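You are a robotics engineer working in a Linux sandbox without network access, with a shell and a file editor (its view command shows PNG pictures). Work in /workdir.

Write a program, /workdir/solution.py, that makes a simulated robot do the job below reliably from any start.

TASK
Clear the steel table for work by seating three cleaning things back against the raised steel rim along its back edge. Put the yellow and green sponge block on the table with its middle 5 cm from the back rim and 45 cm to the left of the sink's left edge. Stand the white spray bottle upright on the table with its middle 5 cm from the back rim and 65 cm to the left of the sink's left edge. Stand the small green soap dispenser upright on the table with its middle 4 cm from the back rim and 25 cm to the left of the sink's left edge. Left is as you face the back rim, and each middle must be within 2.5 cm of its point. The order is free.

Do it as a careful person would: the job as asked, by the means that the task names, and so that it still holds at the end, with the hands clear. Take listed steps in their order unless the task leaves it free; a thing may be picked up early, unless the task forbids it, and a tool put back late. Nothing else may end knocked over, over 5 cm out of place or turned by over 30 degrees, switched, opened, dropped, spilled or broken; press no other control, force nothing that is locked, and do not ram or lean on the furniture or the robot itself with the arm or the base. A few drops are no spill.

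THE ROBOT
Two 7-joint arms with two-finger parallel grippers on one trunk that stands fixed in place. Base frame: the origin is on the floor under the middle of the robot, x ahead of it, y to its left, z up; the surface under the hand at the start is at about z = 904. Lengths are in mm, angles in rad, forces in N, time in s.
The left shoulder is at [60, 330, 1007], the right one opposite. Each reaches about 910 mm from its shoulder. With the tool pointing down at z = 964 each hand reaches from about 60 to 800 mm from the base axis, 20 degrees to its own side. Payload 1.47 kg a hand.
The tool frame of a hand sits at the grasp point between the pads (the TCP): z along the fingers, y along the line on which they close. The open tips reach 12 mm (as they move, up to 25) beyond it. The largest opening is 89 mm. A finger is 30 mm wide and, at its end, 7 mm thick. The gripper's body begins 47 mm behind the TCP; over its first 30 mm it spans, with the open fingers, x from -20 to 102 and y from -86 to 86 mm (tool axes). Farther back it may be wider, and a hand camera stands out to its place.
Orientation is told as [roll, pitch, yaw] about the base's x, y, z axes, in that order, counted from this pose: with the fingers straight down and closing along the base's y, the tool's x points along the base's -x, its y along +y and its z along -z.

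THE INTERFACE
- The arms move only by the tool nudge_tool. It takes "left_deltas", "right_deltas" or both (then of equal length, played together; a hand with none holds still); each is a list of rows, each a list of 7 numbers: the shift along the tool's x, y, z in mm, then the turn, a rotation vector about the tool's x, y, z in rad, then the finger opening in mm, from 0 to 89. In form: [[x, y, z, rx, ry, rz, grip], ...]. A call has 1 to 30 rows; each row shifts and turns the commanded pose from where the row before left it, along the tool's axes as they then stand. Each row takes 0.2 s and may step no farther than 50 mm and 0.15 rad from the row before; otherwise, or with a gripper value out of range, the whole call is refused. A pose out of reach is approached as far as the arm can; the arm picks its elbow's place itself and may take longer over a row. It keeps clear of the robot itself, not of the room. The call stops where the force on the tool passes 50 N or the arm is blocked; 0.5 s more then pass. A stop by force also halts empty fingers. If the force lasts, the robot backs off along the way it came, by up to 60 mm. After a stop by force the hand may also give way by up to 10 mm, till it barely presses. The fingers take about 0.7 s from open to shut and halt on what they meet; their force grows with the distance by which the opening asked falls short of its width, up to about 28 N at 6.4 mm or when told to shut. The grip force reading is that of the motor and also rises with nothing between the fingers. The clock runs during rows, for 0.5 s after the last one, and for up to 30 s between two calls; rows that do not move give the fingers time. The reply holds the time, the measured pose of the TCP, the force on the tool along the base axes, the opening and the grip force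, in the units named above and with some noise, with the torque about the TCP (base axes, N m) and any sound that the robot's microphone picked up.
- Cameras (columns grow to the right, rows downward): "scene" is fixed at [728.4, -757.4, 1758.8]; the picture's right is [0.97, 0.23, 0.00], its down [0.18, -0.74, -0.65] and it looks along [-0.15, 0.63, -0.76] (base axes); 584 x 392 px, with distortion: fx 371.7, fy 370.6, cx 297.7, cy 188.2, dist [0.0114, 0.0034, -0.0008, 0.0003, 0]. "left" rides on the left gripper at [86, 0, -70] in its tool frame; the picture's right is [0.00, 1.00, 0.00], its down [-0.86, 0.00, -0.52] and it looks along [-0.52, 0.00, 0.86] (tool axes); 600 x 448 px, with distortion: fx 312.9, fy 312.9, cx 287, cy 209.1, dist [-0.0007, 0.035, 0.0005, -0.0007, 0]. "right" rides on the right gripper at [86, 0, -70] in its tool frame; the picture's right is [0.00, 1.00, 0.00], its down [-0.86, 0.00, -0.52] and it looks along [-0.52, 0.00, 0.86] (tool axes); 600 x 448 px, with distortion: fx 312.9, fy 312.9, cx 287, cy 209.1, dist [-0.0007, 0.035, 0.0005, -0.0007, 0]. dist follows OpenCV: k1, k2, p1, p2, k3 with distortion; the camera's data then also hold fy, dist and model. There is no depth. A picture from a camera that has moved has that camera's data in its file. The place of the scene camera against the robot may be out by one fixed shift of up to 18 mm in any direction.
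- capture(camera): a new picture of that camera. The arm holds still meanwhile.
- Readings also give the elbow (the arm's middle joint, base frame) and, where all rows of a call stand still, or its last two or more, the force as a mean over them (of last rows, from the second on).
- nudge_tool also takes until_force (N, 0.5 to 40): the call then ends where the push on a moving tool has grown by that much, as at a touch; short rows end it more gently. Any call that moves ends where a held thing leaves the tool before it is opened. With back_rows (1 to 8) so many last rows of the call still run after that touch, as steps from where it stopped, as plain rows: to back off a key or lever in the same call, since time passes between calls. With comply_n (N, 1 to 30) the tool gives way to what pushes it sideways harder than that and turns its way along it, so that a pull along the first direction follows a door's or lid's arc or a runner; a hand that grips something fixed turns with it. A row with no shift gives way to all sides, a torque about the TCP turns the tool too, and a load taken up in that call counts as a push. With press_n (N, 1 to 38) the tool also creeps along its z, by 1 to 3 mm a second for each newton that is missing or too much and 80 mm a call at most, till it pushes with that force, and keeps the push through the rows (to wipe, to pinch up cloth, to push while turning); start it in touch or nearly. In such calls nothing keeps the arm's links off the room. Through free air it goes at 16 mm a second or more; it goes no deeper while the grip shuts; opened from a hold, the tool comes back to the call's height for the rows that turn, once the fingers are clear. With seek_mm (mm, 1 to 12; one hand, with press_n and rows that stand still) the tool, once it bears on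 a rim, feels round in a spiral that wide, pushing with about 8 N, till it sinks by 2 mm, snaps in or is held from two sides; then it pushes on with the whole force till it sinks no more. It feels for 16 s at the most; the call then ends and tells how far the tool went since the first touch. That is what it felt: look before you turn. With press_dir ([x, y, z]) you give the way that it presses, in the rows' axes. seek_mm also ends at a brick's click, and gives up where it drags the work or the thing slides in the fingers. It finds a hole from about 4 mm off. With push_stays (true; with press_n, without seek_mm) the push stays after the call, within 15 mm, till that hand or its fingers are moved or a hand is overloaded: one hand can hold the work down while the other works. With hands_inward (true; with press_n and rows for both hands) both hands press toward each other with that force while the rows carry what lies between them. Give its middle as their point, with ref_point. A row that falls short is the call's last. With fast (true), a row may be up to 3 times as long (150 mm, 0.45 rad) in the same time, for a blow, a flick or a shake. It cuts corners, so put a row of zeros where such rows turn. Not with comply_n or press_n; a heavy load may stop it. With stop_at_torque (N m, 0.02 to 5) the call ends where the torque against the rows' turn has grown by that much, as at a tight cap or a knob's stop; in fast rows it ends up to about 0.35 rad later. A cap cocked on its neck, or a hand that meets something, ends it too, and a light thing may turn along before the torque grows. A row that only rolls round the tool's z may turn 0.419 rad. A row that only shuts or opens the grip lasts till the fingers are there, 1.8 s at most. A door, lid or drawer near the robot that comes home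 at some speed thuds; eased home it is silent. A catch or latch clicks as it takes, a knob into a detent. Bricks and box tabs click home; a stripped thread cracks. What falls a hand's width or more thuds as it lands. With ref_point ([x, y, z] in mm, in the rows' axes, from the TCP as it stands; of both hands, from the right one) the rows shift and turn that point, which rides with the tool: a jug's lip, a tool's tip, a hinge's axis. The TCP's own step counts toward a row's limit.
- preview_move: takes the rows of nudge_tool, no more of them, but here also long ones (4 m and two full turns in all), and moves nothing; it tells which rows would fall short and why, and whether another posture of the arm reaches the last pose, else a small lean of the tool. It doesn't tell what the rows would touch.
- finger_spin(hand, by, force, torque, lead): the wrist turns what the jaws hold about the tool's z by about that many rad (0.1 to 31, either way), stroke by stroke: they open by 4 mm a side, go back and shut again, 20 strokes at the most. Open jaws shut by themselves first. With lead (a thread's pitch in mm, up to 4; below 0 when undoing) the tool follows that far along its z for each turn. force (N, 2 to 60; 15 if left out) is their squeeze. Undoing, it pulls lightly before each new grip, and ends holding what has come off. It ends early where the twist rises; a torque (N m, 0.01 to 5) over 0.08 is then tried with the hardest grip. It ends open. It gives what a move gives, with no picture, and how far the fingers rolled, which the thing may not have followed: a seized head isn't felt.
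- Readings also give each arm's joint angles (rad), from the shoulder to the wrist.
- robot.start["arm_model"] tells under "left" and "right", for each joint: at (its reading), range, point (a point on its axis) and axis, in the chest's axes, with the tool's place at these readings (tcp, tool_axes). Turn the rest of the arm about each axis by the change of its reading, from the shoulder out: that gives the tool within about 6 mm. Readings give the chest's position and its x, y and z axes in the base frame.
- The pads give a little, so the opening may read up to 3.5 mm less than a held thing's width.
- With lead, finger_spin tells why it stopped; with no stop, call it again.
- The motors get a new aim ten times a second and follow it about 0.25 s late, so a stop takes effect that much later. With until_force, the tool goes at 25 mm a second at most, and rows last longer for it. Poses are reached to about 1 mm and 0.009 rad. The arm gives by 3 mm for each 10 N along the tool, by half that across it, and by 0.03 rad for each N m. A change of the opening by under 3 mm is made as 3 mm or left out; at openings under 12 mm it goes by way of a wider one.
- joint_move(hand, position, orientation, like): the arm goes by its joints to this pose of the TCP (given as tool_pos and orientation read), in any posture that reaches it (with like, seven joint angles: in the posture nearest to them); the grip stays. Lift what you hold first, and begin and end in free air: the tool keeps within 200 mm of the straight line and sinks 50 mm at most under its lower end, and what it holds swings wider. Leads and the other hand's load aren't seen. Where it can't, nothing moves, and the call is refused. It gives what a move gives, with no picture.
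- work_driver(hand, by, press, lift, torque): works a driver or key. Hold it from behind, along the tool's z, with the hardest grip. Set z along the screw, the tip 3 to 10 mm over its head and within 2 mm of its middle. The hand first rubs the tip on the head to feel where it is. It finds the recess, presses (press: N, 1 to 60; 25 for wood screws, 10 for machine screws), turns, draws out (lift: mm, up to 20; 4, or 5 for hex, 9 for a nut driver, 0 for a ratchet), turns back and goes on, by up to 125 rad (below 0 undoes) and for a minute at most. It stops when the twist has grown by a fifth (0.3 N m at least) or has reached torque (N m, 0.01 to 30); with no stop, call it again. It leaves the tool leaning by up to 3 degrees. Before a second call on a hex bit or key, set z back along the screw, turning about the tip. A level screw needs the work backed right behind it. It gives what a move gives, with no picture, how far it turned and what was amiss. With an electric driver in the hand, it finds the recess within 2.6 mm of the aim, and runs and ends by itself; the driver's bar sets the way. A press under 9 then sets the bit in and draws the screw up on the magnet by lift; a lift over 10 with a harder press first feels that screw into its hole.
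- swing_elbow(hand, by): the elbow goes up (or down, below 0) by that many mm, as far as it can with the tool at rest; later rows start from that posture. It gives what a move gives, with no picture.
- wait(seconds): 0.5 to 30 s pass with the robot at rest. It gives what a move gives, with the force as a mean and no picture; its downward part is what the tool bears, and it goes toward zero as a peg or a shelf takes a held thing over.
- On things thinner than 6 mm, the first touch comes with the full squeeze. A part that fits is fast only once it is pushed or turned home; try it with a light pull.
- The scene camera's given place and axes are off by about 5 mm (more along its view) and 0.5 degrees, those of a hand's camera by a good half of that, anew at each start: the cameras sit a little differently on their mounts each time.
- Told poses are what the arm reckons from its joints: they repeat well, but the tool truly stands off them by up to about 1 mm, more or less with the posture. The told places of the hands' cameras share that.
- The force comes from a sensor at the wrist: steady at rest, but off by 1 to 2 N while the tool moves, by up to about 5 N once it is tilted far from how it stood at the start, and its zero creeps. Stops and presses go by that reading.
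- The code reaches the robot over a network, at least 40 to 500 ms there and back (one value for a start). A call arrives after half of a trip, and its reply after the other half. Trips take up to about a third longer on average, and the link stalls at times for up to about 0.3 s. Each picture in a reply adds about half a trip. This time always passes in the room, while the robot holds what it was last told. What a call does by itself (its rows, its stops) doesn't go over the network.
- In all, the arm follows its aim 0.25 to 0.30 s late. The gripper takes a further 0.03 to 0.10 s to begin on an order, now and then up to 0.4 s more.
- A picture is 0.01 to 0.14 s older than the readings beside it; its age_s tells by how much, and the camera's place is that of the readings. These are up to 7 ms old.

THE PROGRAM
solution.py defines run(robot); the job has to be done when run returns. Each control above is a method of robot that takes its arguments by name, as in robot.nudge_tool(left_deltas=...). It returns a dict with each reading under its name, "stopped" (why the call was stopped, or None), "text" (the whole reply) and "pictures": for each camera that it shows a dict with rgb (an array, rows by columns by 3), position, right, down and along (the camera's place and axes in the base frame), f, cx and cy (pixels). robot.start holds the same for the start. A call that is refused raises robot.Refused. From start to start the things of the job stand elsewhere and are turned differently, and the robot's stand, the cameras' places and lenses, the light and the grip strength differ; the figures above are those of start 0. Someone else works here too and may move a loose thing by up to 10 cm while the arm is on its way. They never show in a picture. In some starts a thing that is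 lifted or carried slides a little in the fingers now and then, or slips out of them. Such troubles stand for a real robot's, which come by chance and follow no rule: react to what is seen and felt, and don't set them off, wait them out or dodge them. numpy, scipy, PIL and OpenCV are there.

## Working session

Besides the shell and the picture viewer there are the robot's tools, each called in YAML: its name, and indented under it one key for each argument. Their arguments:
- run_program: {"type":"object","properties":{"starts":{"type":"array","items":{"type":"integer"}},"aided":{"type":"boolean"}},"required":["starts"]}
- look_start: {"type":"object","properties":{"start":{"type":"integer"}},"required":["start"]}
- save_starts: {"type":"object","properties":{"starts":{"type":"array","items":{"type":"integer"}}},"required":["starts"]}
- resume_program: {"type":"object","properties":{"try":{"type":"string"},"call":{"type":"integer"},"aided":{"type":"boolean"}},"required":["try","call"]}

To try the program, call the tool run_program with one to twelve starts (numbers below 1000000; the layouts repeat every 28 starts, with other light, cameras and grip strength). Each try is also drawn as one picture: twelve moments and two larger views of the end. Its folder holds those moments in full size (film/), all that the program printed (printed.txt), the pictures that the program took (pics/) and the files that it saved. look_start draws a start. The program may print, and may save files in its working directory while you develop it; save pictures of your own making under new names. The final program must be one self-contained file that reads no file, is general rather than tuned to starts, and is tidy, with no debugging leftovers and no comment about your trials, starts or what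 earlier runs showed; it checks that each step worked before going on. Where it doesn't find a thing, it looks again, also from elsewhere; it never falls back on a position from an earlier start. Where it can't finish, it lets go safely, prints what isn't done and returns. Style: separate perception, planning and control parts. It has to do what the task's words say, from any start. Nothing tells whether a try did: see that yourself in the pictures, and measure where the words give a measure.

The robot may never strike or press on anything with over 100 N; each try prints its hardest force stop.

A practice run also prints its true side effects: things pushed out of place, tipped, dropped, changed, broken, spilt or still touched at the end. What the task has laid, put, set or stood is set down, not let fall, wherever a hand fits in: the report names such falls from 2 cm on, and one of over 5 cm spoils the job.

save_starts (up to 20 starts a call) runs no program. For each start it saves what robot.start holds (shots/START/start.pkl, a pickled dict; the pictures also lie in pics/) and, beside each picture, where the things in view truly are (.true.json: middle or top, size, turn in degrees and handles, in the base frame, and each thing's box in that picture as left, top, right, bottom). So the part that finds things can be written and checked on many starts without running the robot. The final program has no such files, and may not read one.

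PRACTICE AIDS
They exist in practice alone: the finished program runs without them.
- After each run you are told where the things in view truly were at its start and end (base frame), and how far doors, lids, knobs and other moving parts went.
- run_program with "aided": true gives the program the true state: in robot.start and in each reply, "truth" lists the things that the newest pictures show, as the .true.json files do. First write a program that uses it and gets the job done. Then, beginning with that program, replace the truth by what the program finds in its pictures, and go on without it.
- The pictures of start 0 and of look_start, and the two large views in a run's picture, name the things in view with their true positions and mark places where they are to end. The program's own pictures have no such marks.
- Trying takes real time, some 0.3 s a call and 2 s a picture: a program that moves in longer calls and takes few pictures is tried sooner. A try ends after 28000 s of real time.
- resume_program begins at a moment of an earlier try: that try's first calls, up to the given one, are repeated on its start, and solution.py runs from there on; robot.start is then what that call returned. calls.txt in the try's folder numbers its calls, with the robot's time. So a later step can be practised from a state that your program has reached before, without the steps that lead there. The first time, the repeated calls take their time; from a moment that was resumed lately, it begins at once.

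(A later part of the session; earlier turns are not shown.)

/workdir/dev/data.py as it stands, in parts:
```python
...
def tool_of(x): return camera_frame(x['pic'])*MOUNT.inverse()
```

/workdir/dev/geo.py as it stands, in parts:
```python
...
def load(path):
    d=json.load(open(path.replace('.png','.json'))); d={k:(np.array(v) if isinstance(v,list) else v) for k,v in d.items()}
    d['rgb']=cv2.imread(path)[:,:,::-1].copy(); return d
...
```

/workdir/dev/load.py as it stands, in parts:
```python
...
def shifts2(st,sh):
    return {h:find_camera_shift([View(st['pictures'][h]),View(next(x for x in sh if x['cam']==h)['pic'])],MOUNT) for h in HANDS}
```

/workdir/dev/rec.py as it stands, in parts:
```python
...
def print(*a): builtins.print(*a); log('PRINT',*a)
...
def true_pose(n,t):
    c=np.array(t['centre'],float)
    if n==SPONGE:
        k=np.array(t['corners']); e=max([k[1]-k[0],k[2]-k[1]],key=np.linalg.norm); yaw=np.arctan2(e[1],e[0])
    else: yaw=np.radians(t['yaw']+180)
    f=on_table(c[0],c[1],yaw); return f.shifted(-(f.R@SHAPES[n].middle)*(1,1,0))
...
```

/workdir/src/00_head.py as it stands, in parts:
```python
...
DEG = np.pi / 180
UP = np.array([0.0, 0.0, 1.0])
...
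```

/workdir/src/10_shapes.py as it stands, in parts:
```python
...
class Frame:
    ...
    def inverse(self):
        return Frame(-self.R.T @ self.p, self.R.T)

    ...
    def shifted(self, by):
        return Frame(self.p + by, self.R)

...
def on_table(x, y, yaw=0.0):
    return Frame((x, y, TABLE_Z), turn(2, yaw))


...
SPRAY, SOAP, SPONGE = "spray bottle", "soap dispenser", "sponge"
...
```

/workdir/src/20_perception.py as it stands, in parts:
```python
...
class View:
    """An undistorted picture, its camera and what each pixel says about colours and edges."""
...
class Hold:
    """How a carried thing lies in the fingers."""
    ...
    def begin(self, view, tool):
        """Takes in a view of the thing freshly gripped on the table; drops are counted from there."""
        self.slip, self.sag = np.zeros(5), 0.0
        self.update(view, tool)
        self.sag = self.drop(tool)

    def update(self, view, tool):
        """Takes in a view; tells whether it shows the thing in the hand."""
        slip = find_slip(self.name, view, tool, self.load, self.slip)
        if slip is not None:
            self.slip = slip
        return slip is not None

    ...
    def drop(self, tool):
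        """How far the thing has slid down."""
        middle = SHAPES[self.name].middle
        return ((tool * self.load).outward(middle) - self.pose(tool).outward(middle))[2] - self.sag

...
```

```bash
cd /workdir && awk '/^MOVE spray/{f=1} /^SURVEY/{f=0} f' runs/018_start41/log.txt | grep -v "shot\|track s[op][ao]" | cut -c1-150 | tail -n +8; echo; awk '/^MOVE spray/{f=1} /^SURVEY/{f=0} f' runs/018_start42/log.txt | grep -v "shot\|track s[op][ao]" | cut -c1-150 | tail -n +12
```

```text
    68.3 l [473.5, 302.8, 1116.2] F [0.0, 0.0, 0.5] g 66.0 0.0 ([532.0, 379.0, 1039.0], -90.0, 0)
        track spr [2.2 1.7] 0
    72.0 l [502.6, 339.1, 1108.5] F [-0.4, -0.3, 0.5] g 66.0 0.1 ([532.0, 379.0, 1039.0], -90.0, 0)
        track spr [1.4 0.8] 0
    74.9 l [526.5, 369.5, 1100.7] F [-0.2, 0.0, 0.4] g 66.0 0.0 ([532.0, 379.0, 1039.0], -90.0, 0)
        track spr [1.4 0.8] 0
    77.4 l [526.6, 369.5, 1100.8] F [-1.2, 0.8, 0.9] g 32.4 27.8 ([533.0, 379.0, 1039.0], -90.0, 0)
        slip [ 0.  -2.  -0.8  1.5  0. ] true rel [-58.8  -0.6  22.1] 0
    80.5 l [527.2, 368.4, 1128.0] F [-0.1, 0.1, -7.6] g 33.9 28.0 ([531.0, 363.0, 1050.0], -86.0, 10)
        slip [-18.8   1.9  -5.2   0.    6. ] true rel [-77.1   6.3  11.8] 9
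SET_DOWN
    82.8 l [527.0, 368.9, 1149.1] F [-0.1, 0.5, -7.5] g 33.6 28.0 ([531.0, 364.0, 1071.0], -86.0, 9)
    88.9 l [527.4, 368.5, 1121.7] F [-0.1, 0.0, -4.2] g 33.6 27.7 ([531.0, 363.0, 1044.0], -86.0, 9) stopped in row 26 (left hand): the force on the t
    90.7 l [527.4, 368.4, 1120.9] F [-0.3, -0.5, -2.5] g 42.0 0.1 ([533.0, 361.0, 1043.0], -86.0, 9)
    93.6 l [526.6, 368.2, 1101.4] F [-0.1, -1.5, 1.5] g 42.0 0.1 ([529.0, 360.0, 1043.0], -92.0, 7)
    96.0 l [527.3, 368.0, 1101.1] F [-0.1, -1.4, -0.5] g 55.5 0.0 ([525.0, 362.0, 1043.0], -93.0, 8)
        track spr [ 2.1 15.1] 3
    97.4 l [520.1, 365.2, 1101.2] F [0.0, -1.3, 0.7] g 55.5 0.0 ([520.0, 360.0, 1043.0], -93.0, 8)
SEAT_ANEW cpu 0 bench [3.2 1.5] 0.0 | spr [ 7.1 17.1] 3 miss 327 | soa [1.6 0.8] 0 miss 348 | spo [1.9 0.7] 0 miss 403 litter [[450.0, 326.0, 30.0, 8.
    99.6 l [519.9, 365.4, 1101.0] F [-0.1, -1.2, 0.5] g 32.4 27.8 ([519.0, 363.0, 1041.0], -96.0, 3)
        slip [-8.  -8.  -8.3  0.  -6. ] true rel [-59.5   0.7   7.9] 3
    102.6 l [519.5, 365.7, 1129.1] F [-0.2, -0.1, -7.6] g 32.4 28.0 ([518.0, 363.0, 1069.0], -96.0, 3)
        slip [-8.  -8.  -8.3  0.  -6. ] true rel [-59.7   0.7   7.5] 3
SET_DOWN
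    105.0 l [526.0, 372.7, 1135.4] F [-0.4, -0.1, -7.4] g 32.4 27.9 ([530.0, 376.0, 1075.0], -96.0, 5)
    109.7 l [525.0, 371.9, 1112.3] F [0.0, 0.1, -7.3] g 32.4 27.5 ([528.0, 375.0, 1052.0], -96.0, 5)
    113.2 l [526.0, 373.0, 1101.2] F [-0.2, 0.7, -3.9] g 32.4 27.6 ([529.0, 376.0, 1041.0], -96.0, 4) stopped in row 14 (left hand): the force on the 
    115.0 l [525.7, 372.7, 1101.3] F [0.5, -1.1, 1.0] g 41.7 0.8 ([538.0, 382.0, 1039.0], -95.0, 0)
    117.3 l [519.5, 365.8, 1100.3] F [0.4, -0.4, -0.1] g 41.7 0.4 ([538.0, 382.0, 1039.0], -95.0, 0)
    119.3 l [519.5, 365.9, 1100.4] F [-0.1, 0.0, 0.3] g 55.5 0.1 ([538.0, 382.0, 1039.0], -95.0, 0)
        track spr [1.7 0.2] 0
    121.2 l [532.7, 370.1, 1101.0] F [-0.3, -0.2, 0.4] g 55.5 0.1 ([538.0, 382.0, 1039.0], -95.0, 0)
SEAT_ANEW cpu 0 bench [3.2 1.5] 0.0 | spr [1.7 0.2] 0 miss 317 | soa [1.6 0.8] 0 miss 348 | spo [1.9 0.7] 0 miss 403 litter [[450.0, 326.0, 30.0, 8.0]
    123.4 l [532.7, 370.6, 1101.4] F [-1.2, 0.9, 0.6] g 32.4 27.4 ([539.0, 382.0, 1039.0], -95.0, 0)
        slip [ 0.   1.   0.   2.2 -4.5] true rel [-59.2  -2.7  23.6] 0
    126.4 l [533.1, 369.5, 1128.3] F [-0.2, 0.0, -7.5] g 32.4 27.6 ([540.0, 382.0, 1066.0], -95.0, 1)
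        slip [ 0.   1.   0.   2.2 -4.5] true rel [-59.   -2.7  24.5] 1
    130.9 l [589.8, 339.3, 1129.5] F [-0.2, 0.0, -7.6] g 32.4 27.4 ([597.0, 351.0, 1067.0], -97.0, 0)
        slip [-1.   1.   0.   2.2 -4.5] true rel [-59.1  -2.7  24.3] 0
    136.0 l [652.8, 310.5, 1128.8] F [-0.4, 0.0, -7.7] g 32.4 27.8 ([661.0, 322.0, 1066.0], -100.0, 1)
        slip [-1.   1.   0.8  2.2 -4.5] true rel [-59.4  -2.3  24.6] 1
    140.7 l [717.2, 280.1, 1128.7] F [-0.3, 0.1, -7.5] g 32.4 27.0 ([725.0, 291.0, 1066.0], -102.0, 1)
        slip [-1.   1.   0.8  2.2 -4.5] true rel [-59.5  -2.5  23.8] 1
    145.6 l [779.0, 251.2, 1129.1] F [0.0, 0.4, -7.3] g 32.4 27.4 ([788.0, 262.0, 1067.0], -105.0, 0)
        slip [-1.   1.   0.   2.2 -4.5] true rel [-59.9  -2.   23.7] 0
    150.1 l [823.6, 251.7, 1130.5] F [-0.4, 0.0, -7.3] g 32.4 27.6 ([833.0, 262.0, 1068.0], -105.0, 0)
        slip [-1.   2.   0.8  2.2 -4.5] true rel [-59.1  -2.   24.6] 0
SET_DOWN
    155.5 l [823.9, 251.5, 1108.5] F [-0.4, 0.1, -7.4] g 32.4 27.6 ([833.0, 262.0, 1046.0], -105.0, 1)
    158.7 l [823.3, 251.9, 1101.5] F [0.2, 0.0, -3.0] g 32.4 27.7 ([832.0, 262.0, 1039.0], -105.0, 0) stopped in row 12 (left hand): the force on the 
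    160.8 l [823.4, 252.3, 1101.9] F [-0.2, -0.1, 0.6] g 42.0 0.1 ([832.0, 262.0, 1039.0], -105.0, 0)
    163.8 l [823.5, 251.0, 1100.7] F [-0.1, -0.1, 0.3] g 56.4 0.0 ([832.0, 262.0, 1039.0], -105.0, 0)
    167.1 l [758.7, 198.7, 1116.2] F [-0.1, 0.2, 0.6] g 56.4 0.0 ([832.0, 262.0, 1039.0], -105.0, 0)
        track spr [2.4 0.4] 0
LET_GO cpu 0 bench [3.2 1.5] 0.0 | spr [2.4 0.4] 0 miss 1 | soa [1.6 0.8] 0 miss 348 | spo [1.9 0.7] 0 miss 403 litter [[450.0, 326.0, 30.0, 8.0], [76
    169.4 l [758.5, 199.0, 1243.9] F [0.0, -0.2, 0.3] g 56.4 0.1 ([832.0, 262.0, 1039.0], -105.0, 0)
    173.0 l [400.7, 297.6, 1413.7] F [0.0, 0.1, 0.2] g 56.4 0.1 ([832.0, 262.0, 1039.0], -105.0, 0)
    174.7 l [400.7, 297.5, 1413.7] F [-0.1, 0.2, 0.0] g 88.8 0.0 ([832.0, 262.0, 1039.0], -105.0, 0)
    178.8 l [400.5, 297.3, 1414.0] F [-0.2, 0.2, 0.4] g 88.8 0.1 ([832.0, 262.0, 1039.0], -105.0, 0)
        track spr [ 3.5 -0.9] 2

    78.9 l [306.8, 609.1, 1101.4] F [-1.0, -0.2, 0.4] g 32.5 27.7 ([303.0, 620.0, 1039.0], -90.0, 0)
        slip [ 0.  -4.   0.   0.  -1.5] true rel [-59.6  -0.   21.8] 0
    82.0 l [306.8, 609.9, 1128.4] F [-0.3, 0.1, -7.6] g 32.5 27.5 ([303.0, 621.0, 1066.0], -90.0, 1)
        slip [ 0.  -2.   0.8  0.8  0. ] true rel [-59.3   0.7  22.6] 1
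    87.5 l [377.3, 573.1, 1128.9] F [-0.4, 0.0, -7.7] g 32.5 27.2 ([375.0, 584.0, 1060.0], -102.0, 0)
        slip [-4.  -2.  -2.2  0.8 -6. ] true rel [-65.9   0.6  22.9] 0
    93.1 l [448.0, 539.3, 1128.9] F [-0.3, 0.1, -7.8] g 32.5 27.5 ([447.0, 551.0, 1060.0], -109.0, 0)
        slip [-4.  -2.  -2.2  0.8 -6. ] true rel [-64.9   0.7  23.1] 0
    98.4 l [517.7, 502.4, 1129.4] F [0.0, 0.2, -7.9] g 32.5 28.1 ([519.0, 513.0, 1061.0], -116.0, 1)
        slip [-4.  -2.  -2.2  1.5 -6. ] true rel [-65.4   0.2  22.8] 1
    103.6 l [588.9, 467.0, 1128.7] F [-0.1, 0.3, -7.8] g 32.5 27.3 ([591.0, 478.0, 1061.0], -123.0, 0)
        slip [-4.  -2.  -2.2  1.5 -6. ] true rel [-64.7   1.   22.8] 0
    108.7 l [658.0, 430.8, 1128.4] F [-0.2, 0.0, -7.8] g 32.5 27.1 ([661.0, 441.0, 1055.0], -130.0, 1)
        slip [-10.8   0.9  -0.8   0.8  -6. ] true rel [-70.5   0.8  23.1] 1
SET_DOWN
    110.8 l [658.0, 431.3, 1140.9] F [-0.1, 0.6, -7.8] g 32.5 27.2 ([661.0, 441.0, 1067.0], -130.0, 1)
    116.0 l [658.0, 430.2, 1115.4] F [0.0, 0.1, -7.7] g 32.5 27.8 ([661.0, 440.0, 1042.0], -130.0, 1)
    118.0 l [658.5, 431.3, 1112.8] F [-0.1, 0.0, -4.2] g 32.5 26.7 ([662.0, 442.0, 1039.0], -130.0, 0) stopped in row 6 (left hand): the force on the 
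    119.8 l [658.1, 431.1, 1112.6] F [0.2, -0.4, -0.9] g 42.0 0.0 ([661.0, 440.0, 1039.0], -132.0, 0)
    122.1 l [658.3, 430.9, 1101.4] F [-0.2, 0.1, 0.1] g 42.0 0.0 ([661.0, 440.0, 1039.0], -132.0, 0)
    124.1 l [658.3, 430.9, 1101.5] F [-0.3, 0.0, 0.3] g 56.0 0.0 ([661.0, 440.0, 1039.0], -132.0, 0)
        track spr [1.8 2.2] -1
SEAT_ANEW cpu 0 bench [ 1.1 -1.4] 0.0 | spr [1.8 2.2] -1 miss 123 | soa [2.4 0.9] 0 miss 467 | spo [ 2.1 -0.6] 0 miss 494 litter [[708.0, 636.0, 37.0,
    127.2 l [657.9, 430.9, 1101.6] F [-0.9, 0.3, 0.3] g 32.5 27.9 ([661.0, 440.0, 1039.0], -132.0, 0)
        slip [-10.8   0.8 -15.    0.   -6. ] true rel [-60.1   0.8  19.9] 0
    130.4 l [657.8, 428.9, 1127.9] F [-0.1, 0.0, -7.8] g 32.5 27.6 ([661.0, 438.0, 1065.0], -132.0, 0)
        slip [-10.8   1.9 -15.    0.   -6. ] true rel [-59.2   1.3  20.3] 1
SET_DOWN
    133.4 l [658.3, 429.3, 1140.2] F [-0.1, 0.0, -7.8] g 32.5 27.4 ([663.0, 442.0, 1079.0], -132.0, 5)
    138.7 l [658.8, 429.1, 1114.3] F [-0.2, 0.2, -7.8] g 32.5 27.8 ([664.0, 441.0, 1054.0], -132.0, 5)
    142.5 l [657.8, 430.0, 1102.6] F [0.1, 0.8, -3.2] g 32.5 27.4 ([663.0, 442.0, 1042.0], -132.0, 5) stopped in row 15 (left hand): the force on the 
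    144.8 l [657.7, 429.8, 1103.1] F [-0.3, 0.1, 0.2] g 42.5 0.0 ([668.0, 453.0, 1039.0], -133.0, 0)
    148.0 l [657.7, 428.3, 1100.8] F [-0.2, 0.1, 0.1] g 42.5 0.0 ([668.0, 453.0, 1039.0], -133.0, 0)
    150.0 l [657.6, 428.3, 1100.9] F [-0.3, 0.1, 0.2] g 55.5 0.1 ([668.0, 453.0, 1039.0], -133.0, 0)
        track spr [ 0.2 -0.5] 1
    152.0 l [663.0, 439.3, 1099.9] F [-0.2, 0.0, 0.2] g 55.5 0.0 ([668.0, 453.0, 1039.0], -133.0, 0)
SEAT_ANEW cpu 0 bench [ 1.1 -1.4] 0.0 | spr [ 0.2 -0.5] 1 miss 121 | soa [2.4 0.9] 0 miss 467 | spo [ 2.1 -0.6] 0 miss 494 litter [[708.0, 636.0, 37.0
    154.3 l [663.1, 439.5, 1100.2] F [0.1, -1.1, 0.2] g 32.5 27.8 ([668.0, 453.0, 1039.0], -133.0, 0)
        slip [  0.    3.    2.2   0.  -10.5] true rel [-57.6   1.6  25.1] 0
    157.4 l [662.9, 438.8, 1128.8] F [-0.1, 0.1, -7.7] g 32.5 27.5 ([668.0, 453.0, 1067.0], -133.0, 0)
        slip [  0.    3.    0.7   0.  -10.5] true rel [-57.2   1.7  25.4] 0
    162.7 l [729.4, 395.8, 1129.3] F [-0.3, 0.1, -7.7] g 32.5 27.5 ([735.0, 410.0, 1064.0], -137.0, 1)
        slip [-4.   3.   0.8  0.  -6. ] true rel [-62.6   1.2  27.4] 1
    166.6 l [774.8, 396.5, 1128.2] F [-0.1, 0.1, -7.7] g 32.5 27.7 ([781.0, 410.0, 1063.0], -137.0, 0)
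        slip [-4.   3.   1.5  0.  -7.5] true rel [-61.7   1.4  25.8] 0
SET_DOWN
    168.6 l [774.2, 396.3, 1133.5] F [0.1, 0.5, -7.3] g 32.5 27.7 ([780.0, 410.0, 1068.0], -137.0, 0)
    174.1 l [774.1, 396.6, 1112.8] F [-0.2, 0.0, -7.7] g 32.5 27.5 ([780.0, 410.0, 1047.0], -137.0, 0)
    176.8 l [774.8, 396.0, 1104.7] F [0.6, -0.1, -3.3] g 32.5 27.9 ([781.0, 409.0, 1039.0], -137.0, 0) stopped in row 10 (left hand): the force on the
    179.1 l [774.7, 396.2, 1104.7] F [-0.1, 0.0, 0.3] g 42.0 0.1 ([782.0, 409.0, 1039.0], -137.0, 0)
    180.3 l [774.9, 396.0, 1101.2] F [-0.1, -0.1, 0.3] g 42.0 0.0 ([782.0, 409.0, 1039.0], -137.0, 0)
    183.3 l [774.8, 395.7, 1100.2] F [-0.2, 0.0, 0.4] g 56.5 0.1 ([782.0, 409.0, 1039.0], -137.0, 0)
    186.7 l [746.0, 317.9, 1116.6] F [-0.2, 0.1, 0.0] g 56.5 0.1 ([782.0, 409.0, 1039.0], -137.0, 0)
        track spr [0.9 1. ] 1
LET_GO cpu 0 bench [ 1.1 -1.4] 0.0 | spr [0.9 1. ] 1 miss 2 | soa [2.4 0.9] 0 miss 467 | spo [ 2.1 -0.6] 0 miss 494 litter [[708.0, 636.0, 37.0, 30.0]
    189.2 l [746.1, 318.2, 1243.6] F [-0.1, 0.0, 0.2] g 56.5 0.1 ([782.0, 409.0, 1039.0], -137.0, 0)
    193.2 l [400.2, 297.0, 1413.0] F [-0.3, 0.3, 0.5] g 56.5 0.2 ([782.0, 409.0, 1039.0], -137.0, 0)
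    195.1 l [400.6, 297.5, 1413.2] F [0.1, 0.3, 0.2] g 88.8 0.0 ([782.0, 409.0, 1039.0], -137.0, 0)
    196.4 l [399.9, 296.8, 1414.2] F [0.1, 0.2, 0.1] g 88.8 0.0 ([782.0, 409.0, 1039.0], -137.0, 0)
        track spr [1.2 2.3] -0
```

```bash
cd /workdir && cat > dev/mom.py <<'E'
import sys,glob,pickle,numpy as np
from scipy.spatial.transform import Rotation
np.set_printoptions(precision=1,suppress=True,linewidth=200)
def tool(r,h): return np.array(r[h+'_tool_pos']),Rotation.from_euler('xyz',r[h+'_orientation']).as_matrix()@np.diag([-1.,1,-1])
for d in sys.argv[2:]:
    st,shots=pickle.load(open('runs/'+d+'/shots.pkl','rb')); print(d)
    for i,s in enumerate(shots):
        if not s['watch'] or not s['watch'].startswith(sys.argv[1]): continue
        r,h=s['reading'],s['cam']; p,R=tool(r,h); M=R.T@r[h+'_moment']; F=R.T@r[h+'_force']
        if s['tag'] in('take',): M0,F0=M,F; 
        if s['tag'] in ('carry','seat_anew','take'):
            dM,dF=R@(M-M0),R@(F-F0); t=s['truth'][s['watch']]
            hd=np.arctan2(R[1,2],R[0,2]); c,sn=np.cos(hd),np.sin(hd); H=np.array([[c,sn],[-sn,c]])
            com=np.array([-dM[1],dM[0]])/dF[2]*1000 if dF[2]<-1.5 else np.zeros(2)
            print(i,s['tag'],'dF',dF,'M %s'%(M*100),'com',H@com,'true',H@(t['centre']-p)[:2],t['centre'][2]-p[2],t.get('tilt'))
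E
python3 dev/mom.py spr 018_start41 018_start42 018_start46; python3 dev/mom.py soa 018_start32
```

```text
018_start41
12 take dF [0. 0. 0.] M [ -3.1 -11.7   5.2] com [0. 0.] true [49.5  3.1] -69.5 0
13 take dF [0. 0. 0.] M [ -4.2 -10.2   5.3] com [0. 0.] true [10.8  1.9] -61.700000000000045 0
14 carry dF [-1.   0.8  0.5] M [  1.  -16.7  12.1] com [0. 0.] true [11.4  1.2] -61.799999999999955 0
15 carry dF [ 0.1  0.1 -8. ] M [-3.4 -1.7 15.1] com [-10.7 -12.3] true [-1.7 -6.4] -78.0 9
16 seat_anew dF [ 0.1 -1.4 -0.9] M [ -0.5 -11.2   2.5] com [0. 0.] true [-6.1 -2.1] -58.09999999999991 8
17 carry dF [ 0.1 -1.2  0.1] M [-1.9 -6.6  6.6] com [0. 0.] true [-2.4 -0.9] -60.0 3
18 carry dF [ 0.  -0.1 -8. ] M [-3.8 -3.   7.4] com [-9.  -2.7] true [-3.  -0.6] -60.09999999999991 3
19 seat_anew dF [ 0.1 -0.  -0.1] M [-3.1 -8.1  5.6] com [0. 0.] true [24.2 -3.7] -61.40000000000009 0
20 carry dF [-1.   0.9  0.2] M [-2.1 -9.8 10.6] com [0. 0.] true [12.8  2.5] -62.40000000000009 0
21 carry dF [ 0.  -0.  -7.9] M [ -5.6 -20.4   3.3] com [12.9  2.7] true [14.   2.8] -62.299999999999955 1
22 carry dF [ 0. -0. -8.] M [ -5.2 -21.1   4.8] com [13.6  0.8] true [13.5  2.6] -62.5 0
23 carry dF [-0.2 -0.  -8.1] M [ -5.5 -18.4   3.7] com [10.1  2.2] true [13.9  2.4] -62.799999999999955 1
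24 carry dF [-0.1  0.1 -7.9] M [ -6.8 -21.2   1.9] com [14.   4.8] true [13.1  2.6] -62.700000000000045 1
25 carry dF [ 0.2  0.4 -7.7] M [-10.2 -19.   -0.8] com [11.4  9.1] true [13.2  1.8] -63.09999999999991 0
26 carry dF [-0.2 -0.  -7.7] M [ -5.7 -21.4   1.9] com [14.5  4.7] true [13.8  1.9] -62.5 0
018_start42
11 take dF [0. 0. 0.] M [ 1.3 -1.5  1.5] com [0. 0.] true [50.2  0.2] -68.09999999999991 0
12 take dF [0. 0. 0.] M [-0.6 -2.4  2.2] com [0. 0.] true [11.2 -0.1] -62.40000000000009 0
13 carry dF [-0.7 -0.3 -0. ] M [-1.9 -4.1  0.9] com [0. 0.] true [11.5 -0.4] -62.40000000000009 0
14 carry dF [-0. -0. -8.] M [-3.  -7.6  0.3] com [6.5 2.8] true [11.7 -0.5] -62.40000000000009 1
15 carry dF [-0.1 -0.1 -8.1] M [-2.9 -6.1  1. ] com [4.5 1.8] true [11.1 -0.5] -68.90000000000009 0
16 carry dF [-0.  -0.1 -8.2] M [-2.5 -5.7  3.3] com [ 3.9 -0.9] true [11.7 -0.6] -67.90000000000009 0
17 carry dF [ 0.2 -0.  -8.3] M [-0.2 -5.   4.2] com [ 3.  -2.5] true [10.6 -0.4] -68.40000000000009 1
18 carry dF [ 0.1  0.1 -8.2] M [-0.2 -5.5  4.6] com [ 3.7 -3. ] true [11.2 -0.9] -67.70000000000005 0
19 carry dF [-0.  -0.3 -8.2] M [-0.1 -4.3  5.3] com [ 2.2 -3.8] true [10.6 -0.6] -73.40000000000009 1
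20 seat_anew dF [-0.1 -0.3 -0.1] M [-2.3  0.1  4.6] com [0. 0.] true [ 9.5 -0.6] -62.5 0
21 carry dF [-0.7  0.  -0.1] M [ 1.1 -2.2  0.3] com [0. 0.] true [ 9.6 -1. ] -62.59999999999991 0
22 carry dF [ 0.1 -0.3 -8.2] M [-0.4 -3.8  3.3] com [ 1.7 -1.4] true [ 9.6 -1. ] -61.90000000000009 1
23 seat_anew dF [-0.1 -0.2 -0.2] M [-3.3 -0.9  4.5] com [0. 0.] true [26.4 -4.5] -61.90000000000009 0
24 carry dF [ 0.3 -1.4 -0.2] M [-3.5  1.5  3.1] com [0. 0.] true [14.3 -1.7] -61.200000000000045 0
25 carry dF [ 0.1 -0.2 -8.1] M [ -0.1 -10.4   4.9] com [ 9.8 -3.4] true [15.  -1.7] -60.799999999999955 0
26 carry dF [-0.1 -0.2 -8.1] M [ -2.9 -11.9   6.9] com [11.6 -5.3] true [16.5 -1.1] -66.29999999999995 1
27 carry dF [ 0.1 -0.2 -8.1] M [ -1.2 -10.2   5.1] com [ 9.6 -3.4] true [14.8 -1.3] -65.20000000000005 0
018_start46
12 take dF [0. 0. 0.] M [4.3 1.3 0.1] com [0. 0.] true [49.4  3.1] -77.0 0
13 take dF [0. 0. 0.] M [4.3 1.3 0.1] com [0. 0.] true [10.8  3.4] -63.799999999999955 0
14 carry dF [-0.3  1.2  1. ] M [ 7.6  1.4 -2.6] com [0. 0.] true [11.6  2.5] -63.90000000000009 0
15 carry dF [ 0.1 -0.1 -8. ] M [ 5.  -5.8 -0.9] com [8.8 0.8] true [12.   2.2] -63.90000000000009 0
16 carry dF [ 0.1  0.  -8. ] M [ 4.2 -5.2 -0.1] com [8.1 0.3] true [12.1  2.9] -64.90000000000009 0
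17 carry dF [ 0.  -0.3 -8. ] M [ 6.1 -0.3 -0.8] com [2.  0.2] true [7.8 2. ] -71.59999999999991 3
18 carry dF [-0.1 -0.3 -7.9] M [5.4 2.3 0.3] com [-1.3 -0.8] true [8.3 2.4] -71.59999999999991 3
19 carry dF [-0.1  0.2 -7.5] M [ 2.9 -4.1  2.1] com [ 7.2 -1.9] true [7.9 1.9] -70.79999999999995 3
20 carry dF [ 0.2 -0.1 -8.1] M [5.4 2.9 0.3] com [-2.  -0.7] true [6.9 1.9] -70.40000000000009 3
21 carry dF [ 0.2 -0.2 -8. ] M [ 6.4 -0.3  0. ] com [ 1.9 -0.9] true [7.8 1.6] -70.70000000000005 3
018_start32
23 take dF [0. 0. 0.] M [7.2 3.9 2.3] com [0. 0.] true [46.3  1.1] -76.59999999999991 0
24 take dF [0. 0. 0.] M [7.2 5.3 2.4] com [0. 0.] true [ 8.3 -0.3] -62.59999999999991 0
25 carry dF [ 0.4 -0.4  0.1] M [9.3 6.4 4.7] com [0. 0.] true [ 8.5 -0.2] -61.90000000000009 0
26 carry dF [ 0.4 -0.2 -2.7] M [10.3  4.5  2. ] com [ 2.9 -2.4] true [11.9  4.7] -76.70000000000005 5
27 seat_anew dF [ 0.2 -0.3  0.3] M [11.7  3.   2.8] com [0. 0.] true [15.1 10.2] -62.59999999999991 0
28 carry dF [-0.  -0.   0.1] M [10.1  5.2  1.4] com [0. 0.] true [8.8 0.3] -61.40000000000009 0
29 carry dF [ 0.1 -0.3 -2.7] M [9.6 5.1 3. ] com [ 0.7 -5.3] true [7.8 0.5] -62.0 0
30 carry dF [ 0.2  0.  -2.6] M [8.1 2.4 1.8] com [11.  1.] true [8.3 0.1] -61.59999999999991 1
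31 carry dF [ 0.2 -0.1 -2.7] M [9.6 3.7 2.9] com [ 5.9 -4.8] true [7.9 0.3] -62.200000000000045 1
32 carry dF [-0.1 -0.1 -2.5] M [6.4 1.7 3.1] com [14.3 -1.6] true [ 7.6 -0.4] -62.200000000000045 0
33 carry dF [ 0.1 -0.2 -2.3] M [ 8.2 -1.1  2.2] com [27.8 -0.7] true [ 8.2 -0.7] -61.700000000000045 0
```

```bash
cd /workdir && cat dev/showh.py dev/th.py dev/load.py dev/data.py
```

```text
exec(open('dev/load.py').read())
tiles=[]
for arg in sys.argv[1:]:
    run,idx=arg.split(':'); idx=list(map(int,idx.split(',')))
    name,st,sh=next(shots('runs/'+run)); S=shifts2(st,sh); prev=None
    for i,x in enumerate(sh[:max(idx)+1]):
        if x['tag'] in('carry','let_go'):
            n=x['watch']; tool=tool_of(x); t=x['truth'][n]; v=View(x['pic'],S[x['cam']],2)
            if prev['tag']=='take': load=tool.inverse()*true_pose(n,t); last=np.zeros(5)
            s=find_slip(n,v,tool,load,last); last=last if s is None else s
            if i in idx:
                im=np.ascontiguousarray(x['pic']['rgb']).astype(np.uint8).copy(); v=View(x['pic'],S[x['cam']])
                for P,c in ((tool*load,(255,0,255)),(tool*slipped(load,last),(0,0,255))):
                    d,w=v.draw(SHAPES[n],P); m=np.zeros(im.shape[:2],np.uint8); m[w]=d>0
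                    cv2.drawContours(im,cv2.findContours(m,cv2.RETR_LIST,cv2.CHAIN_APPROX_NONE)[0],-1,c,1)
                cv2.putText(im,'%s %d %s'%(run[4:],i,last/(1,1,DEG,DEG,DEG)),(5,20),0,0.5,(255,0,0),2); tiles.append(im)
        prev=x
while len(tiles)%2: tiles.append(tiles[0]*0)
cv2.imwrite('v/a.png',np.vstack([np.hstack(tiles[k:k+2]) for k in range(0,len(tiles),2)])[...,::-1])
exec(open('dev/load.py').read())
R=collections.defaultdict(list); t0=time.time(); cnt=0
MID={SPRAY:135,SOAP:68.4,SPONGE:16}
for name,st,sh in shots(sys.argv[1]):
    S=shifts2(st,sh); prev=None
    for i,x in enumerate(sh):
        if x['tag']=='carry':
            n=x['watch']; tool=tool_of(x); t=x['truth'][n]; v=View(x['pic'],S[x['cam']],2); first=prev['tag']=='take'
            if first: load=tool.inverse()*true_pose(n,t); last=np.zeros(5); rel0=tool.inward(t['centre'])
            s=find_slip(n,v,tool,load,last); cnt+=1
            if s is None: print(name,i,n,'None'); continue
            last=s
            if first: s0=s; R[n,'first'].append(s/(1,1,DEG,DEG,DEG))
            d=s-s0; P=slipped(load,d); mid=SHAPES[n].middle.copy(); mid[2]=MID[n]; rel=tool.inward(t['centre']); e=P.outward(mid)-rel; tilt=np.degrees(np.arccos(min(1,(tool*P).R[2,2])))
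            d=d/(1,1,DEG,DEG,DEG)
            if np.linalg.norm(rel-rel0)>5 or np.hypot(*d[:2])>6 or tilt>(4 if n!=SPONGE else 15): print(name,i,n[:3],'true shift',rel-rel0,'tilt',t.get('tilt'),'| slip',d,'err',e,'tilt %.1f'%tilt,'fit %.2f'%weigh(n,[v],tool*slipped(load,s)).fit)
            else: R[n,'rel'].append(d)
        prev=x
for k in sorted(R):
    a=np.array(R[k]); print(k,len(a),'mean',a.mean(0),'sd',a.std(0),'max',np.abs(a).max(0))
print((time.time()-t0)/cnt)
exec(''.join(open(f'/workdir/src/{n}.py').read() for n in ('00_head','10_shapes','20_perception','30_plan','40_control','50_job'))); exec(open('/workdir/dev/data.py').read())
import time,collections
np.set_printoptions(precision=1,suppress=True,linewidth=200)
def shifts2(st,sh):
    return {h:find_camera_shift([View(st['pictures'][h]),View(next(x for x in sh if x['cam']==h)['pic'])],MOUNT) for h in HANDS}
import pickle,glob,sys
import numpy as np
def true_pose(n,t):
    c=np.array(t['centre'],float)
    if n==SPONGE:
        k=np.array(t['corners']); e=max([k[1]-k[0],k[2]-k[1]],key=np.linalg.norm); yaw=np.arctan2(e[1],e[0])
    else: yaw=np.radians(t['yaw']+180)
    f=Frame((c[0],c[1],c[2]-{SPRAY:135,SOAP:68.4,SPONGE:16}[n]),turn(2,yaw)); return f.shifted(-(f.R@SHAPES[n].middle)*(1,1,0))
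def shots(pattern='runs/01[0-3]*'):
    for f in sorted(glob.glob(pattern+'/shots.pkl')):
        st,sh=pickle.load(open(f,'rb'))
        yield f.split('/')[1],st,sh

MOUNT=Frame((86,0,-70),np.array([[0,1,0],[-.8572,0,-.515],[-.515,0,.8572]]).T)
def shifts(sh):
    return {h:find_camera_shift([View(x['pic']) for x in sh if x['cam']==h and x['tag'] in('survey','home','look0','look1')],MOUNT) for h in HANDS}
def tool_of(x): return camera_frame(x['pic'])*MOUNT.inverse()
```

```bash
cd /workdir && cat > dev/th2.py <<'E'
exec(open('dev/load.py').read())
if len(sys.argv)>2: exec(open(sys.argv[2]).read())
R=collections.defaultdict(list); t0=time.time(); cnt=0
MID={SPRAY:135,SOAP:68.4,SPONGE:16}
for name,st,sh in shots(sys.argv[1]):
    S=shifts2(st,sh); prev=None
    for i,x in enumerate(sh):
        if x['tag']=='carry':
            n=x['watch']; tool=tool_of(x); t=x['truth'][n]; v=View(x['pic'],S[x['cam']],2); first=prev['tag'] in('take','seat_anew')
            if first:
                P=true_pose(n,t); hold=Hold(n,tool.inverse()*on_table(*(P.p[:2]+(1.5,1)),P.yaw).shifted((P.p[2]-904)*UP*(n!=SPONGE))); z0=t['centre'][2]-tool.p[2]; hold.begin(v,tool); ok=True
            else: ok=hold.update(v,tool)
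            cnt+=1
            true=z0-(t['centre'][2]-tool.p[2]); e=hold.drop(tool)-true
            if not ok or abs(e)>4 or (true>7 and n!=SPONGE): print(name,i,n[:3],'ok' if ok else 'LOST','true drop %.1f est %.1f'%(true,hold.drop(tool)),'tilt',t.get('tilt'),hold.slip/((1,1,DEG,DEG,DEG) if len(hold.slip)==5 else 1))
            if ok and not first: R[n].append(e)
        prev=x
for k in sorted(R):
    a=np.array(R[k]); print(k,len(a),'mean %.1f sd %.1f max %.1f'%(a.mean(0),a.std(0),np.abs(a).max(0)))
print((time.time()-t0)/cnt)
E
OMP_NUM_THREADS=1 python3 dev/th2.py 'runs/01[678]*'; python3 - <<'E'
import pickle,cv2,numpy as np
ims=[]
for d,i in (('018_start42',21),('018_start42',13),('018_start41',15),('017_start27',13)):
    st,sh=pickle.load(open(f'/workdir/runs/{d}/shots.pkl','rb')); ims.append(np.asarray(sh[i]['pic']['rgb'],np.uint8))
cv2.imwrite('/workdir/v/a.png',np.vstack([np.hstack(ims[:2]),np.hstack(ims[2:])])[...,::-1])
E
```

```text
016_start29 60 spr LOST true drop 2.5 est 3.0 tilt 0 [-2.7  2.8  2.2 -1.5  0. ]
016_start29 61 spr LOST true drop 2.2 est 3.0 tilt 0 [-2.7  2.8  2.2 -1.5  0. ]
016_start29 62 spr LOST true drop 1.8 est 2.9 tilt 0 [-2.7  2.8  2.2 -1.5  0. ]
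016_start30 57 soa ok true drop 9.3 est 8.2 tilt 1 [-9.   1.  -0.8 -0.8 -7.5]
016_start30 58 soa ok true drop 9.6 est 9.0 tilt 0 [-10.    1.    0.   -0.8  -9. ]
016_start32 14 spr ok true drop 17.3 est 17.9 tilt 14 [-18.8  -2.  -12.   -9.    6. ]
016_start34 19 spr LOST true drop 0.6 est -0.4 tilt 0 [-0.8 -2.1 -7.5  0.  -6. ]
016_start34 20 spr LOST true drop 0.6 est -0.3 tilt 0 [-0.8 -2.1 -7.5  0.  -6. ]
016_start34 21 spr LOST true drop 0.9 est -0.3 tilt 0 [-0.8 -2.1 -7.5  0.  -6. ]
016_start36 27 soa ok true drop 11.8 est 9.6 tilt 8 [-12.7   7.5  -6.    6.   -4.5]
016_start36 28 soa ok true drop 11.5 est 9.6 tilt 9 [-12.7   7.5  -6.    6.   -4.5]
016_start36 29 soa ok true drop 11.7 est 8.3 tilt 8 [-11.7   6.5  -6.    6.   -4.5]
016_start36 30 soa ok true drop 11.1 est 8.3 tilt 8 [-11.7   6.5  -6.    6.   -4.5]
016_start36 31 soa ok true drop 10.3 est 9.1 tilt 9 [-12.7   6.5  -6.    6.   -4.5]
016_start36 41 soa ok true drop 15.5 est 15.8 tilt 5 [-15.7   7.5   2.2   3.8  -1.5]
016_start36 42 soa ok true drop 15.2 est 15.8 tilt 5 [-15.7   7.5   2.2   3.8  -1.5]
016_start36 43 soa ok true drop 15.3 est 15.3 tilt 5 [-15.7   6.5   3.    3.8  -3. ]
016_start37 19 soa ok true drop -0.7 est -6.3 tilt 0 [-1.   0.   0.   2.2  6. ]
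017_start27 158 spo ok true drop 0.4 est 4.5 tilt None [ 0.2 -1.3 -6.   6.   6. ]
018_start27 29 soa ok true drop 7.2 est 2.2 tilt 0 [-4.6 -0.4  1.5  1.5  1.5]
018_start27 30 soa ok true drop 10.4 est 5.3 tilt 1 [-7.6  0.6  1.5  2.2  1.5]
018_start32 26 soa ok true drop 15.0 est 16.0 tilt 5 [-16.6   7.6   0.    3.  -10.5]
018_start39 33 soa ok true drop 10.1 est 8.7 tilt 0 [-9.3  2.8  0.   1.5  1.5]
018_start39 36 soa ok true drop 14.6 est 18.0 tilt 1 [-17.7   7.5   0.    1.5   0. ]
018_start40 21 spr LOST true drop 0.2 est -0.1 tilt 0 [-1.  -6.   2.2  0.   0. ]
018_start40 55 spo ok true drop 2.4 est 6.5 tilt None [-4.3  6.8  0.   6.   7.5]
018_start41 15 spr ok true drop 16.2 est 18.9 tilt 9 [-18.8   1.9  -4.5  -2.3   6. ]
018_start42 19 spr ok true drop 11.3 est 8.9 tilt 1 [-8.  -1.  -4.5  0.  -4.5]
018_start46 17 spr ok true drop 7.9 est 6.8 tilt 3 [-6.3 -0.2 -3.8  0.  -6. ]
018_start46 18 spr ok true drop 7.5 est 6.8 tilt 3 [-6.3 -0.2 -3.8  0.  -6. ]
soap dispenser 208 mean -0.4 sd 1.1 max 5.6
sponge 285 mean 0.0 sd 1.8 max 4.1
spray bottle 169 mean -0.1 sd 0.7 max 2.7
0.3977620632537288
```

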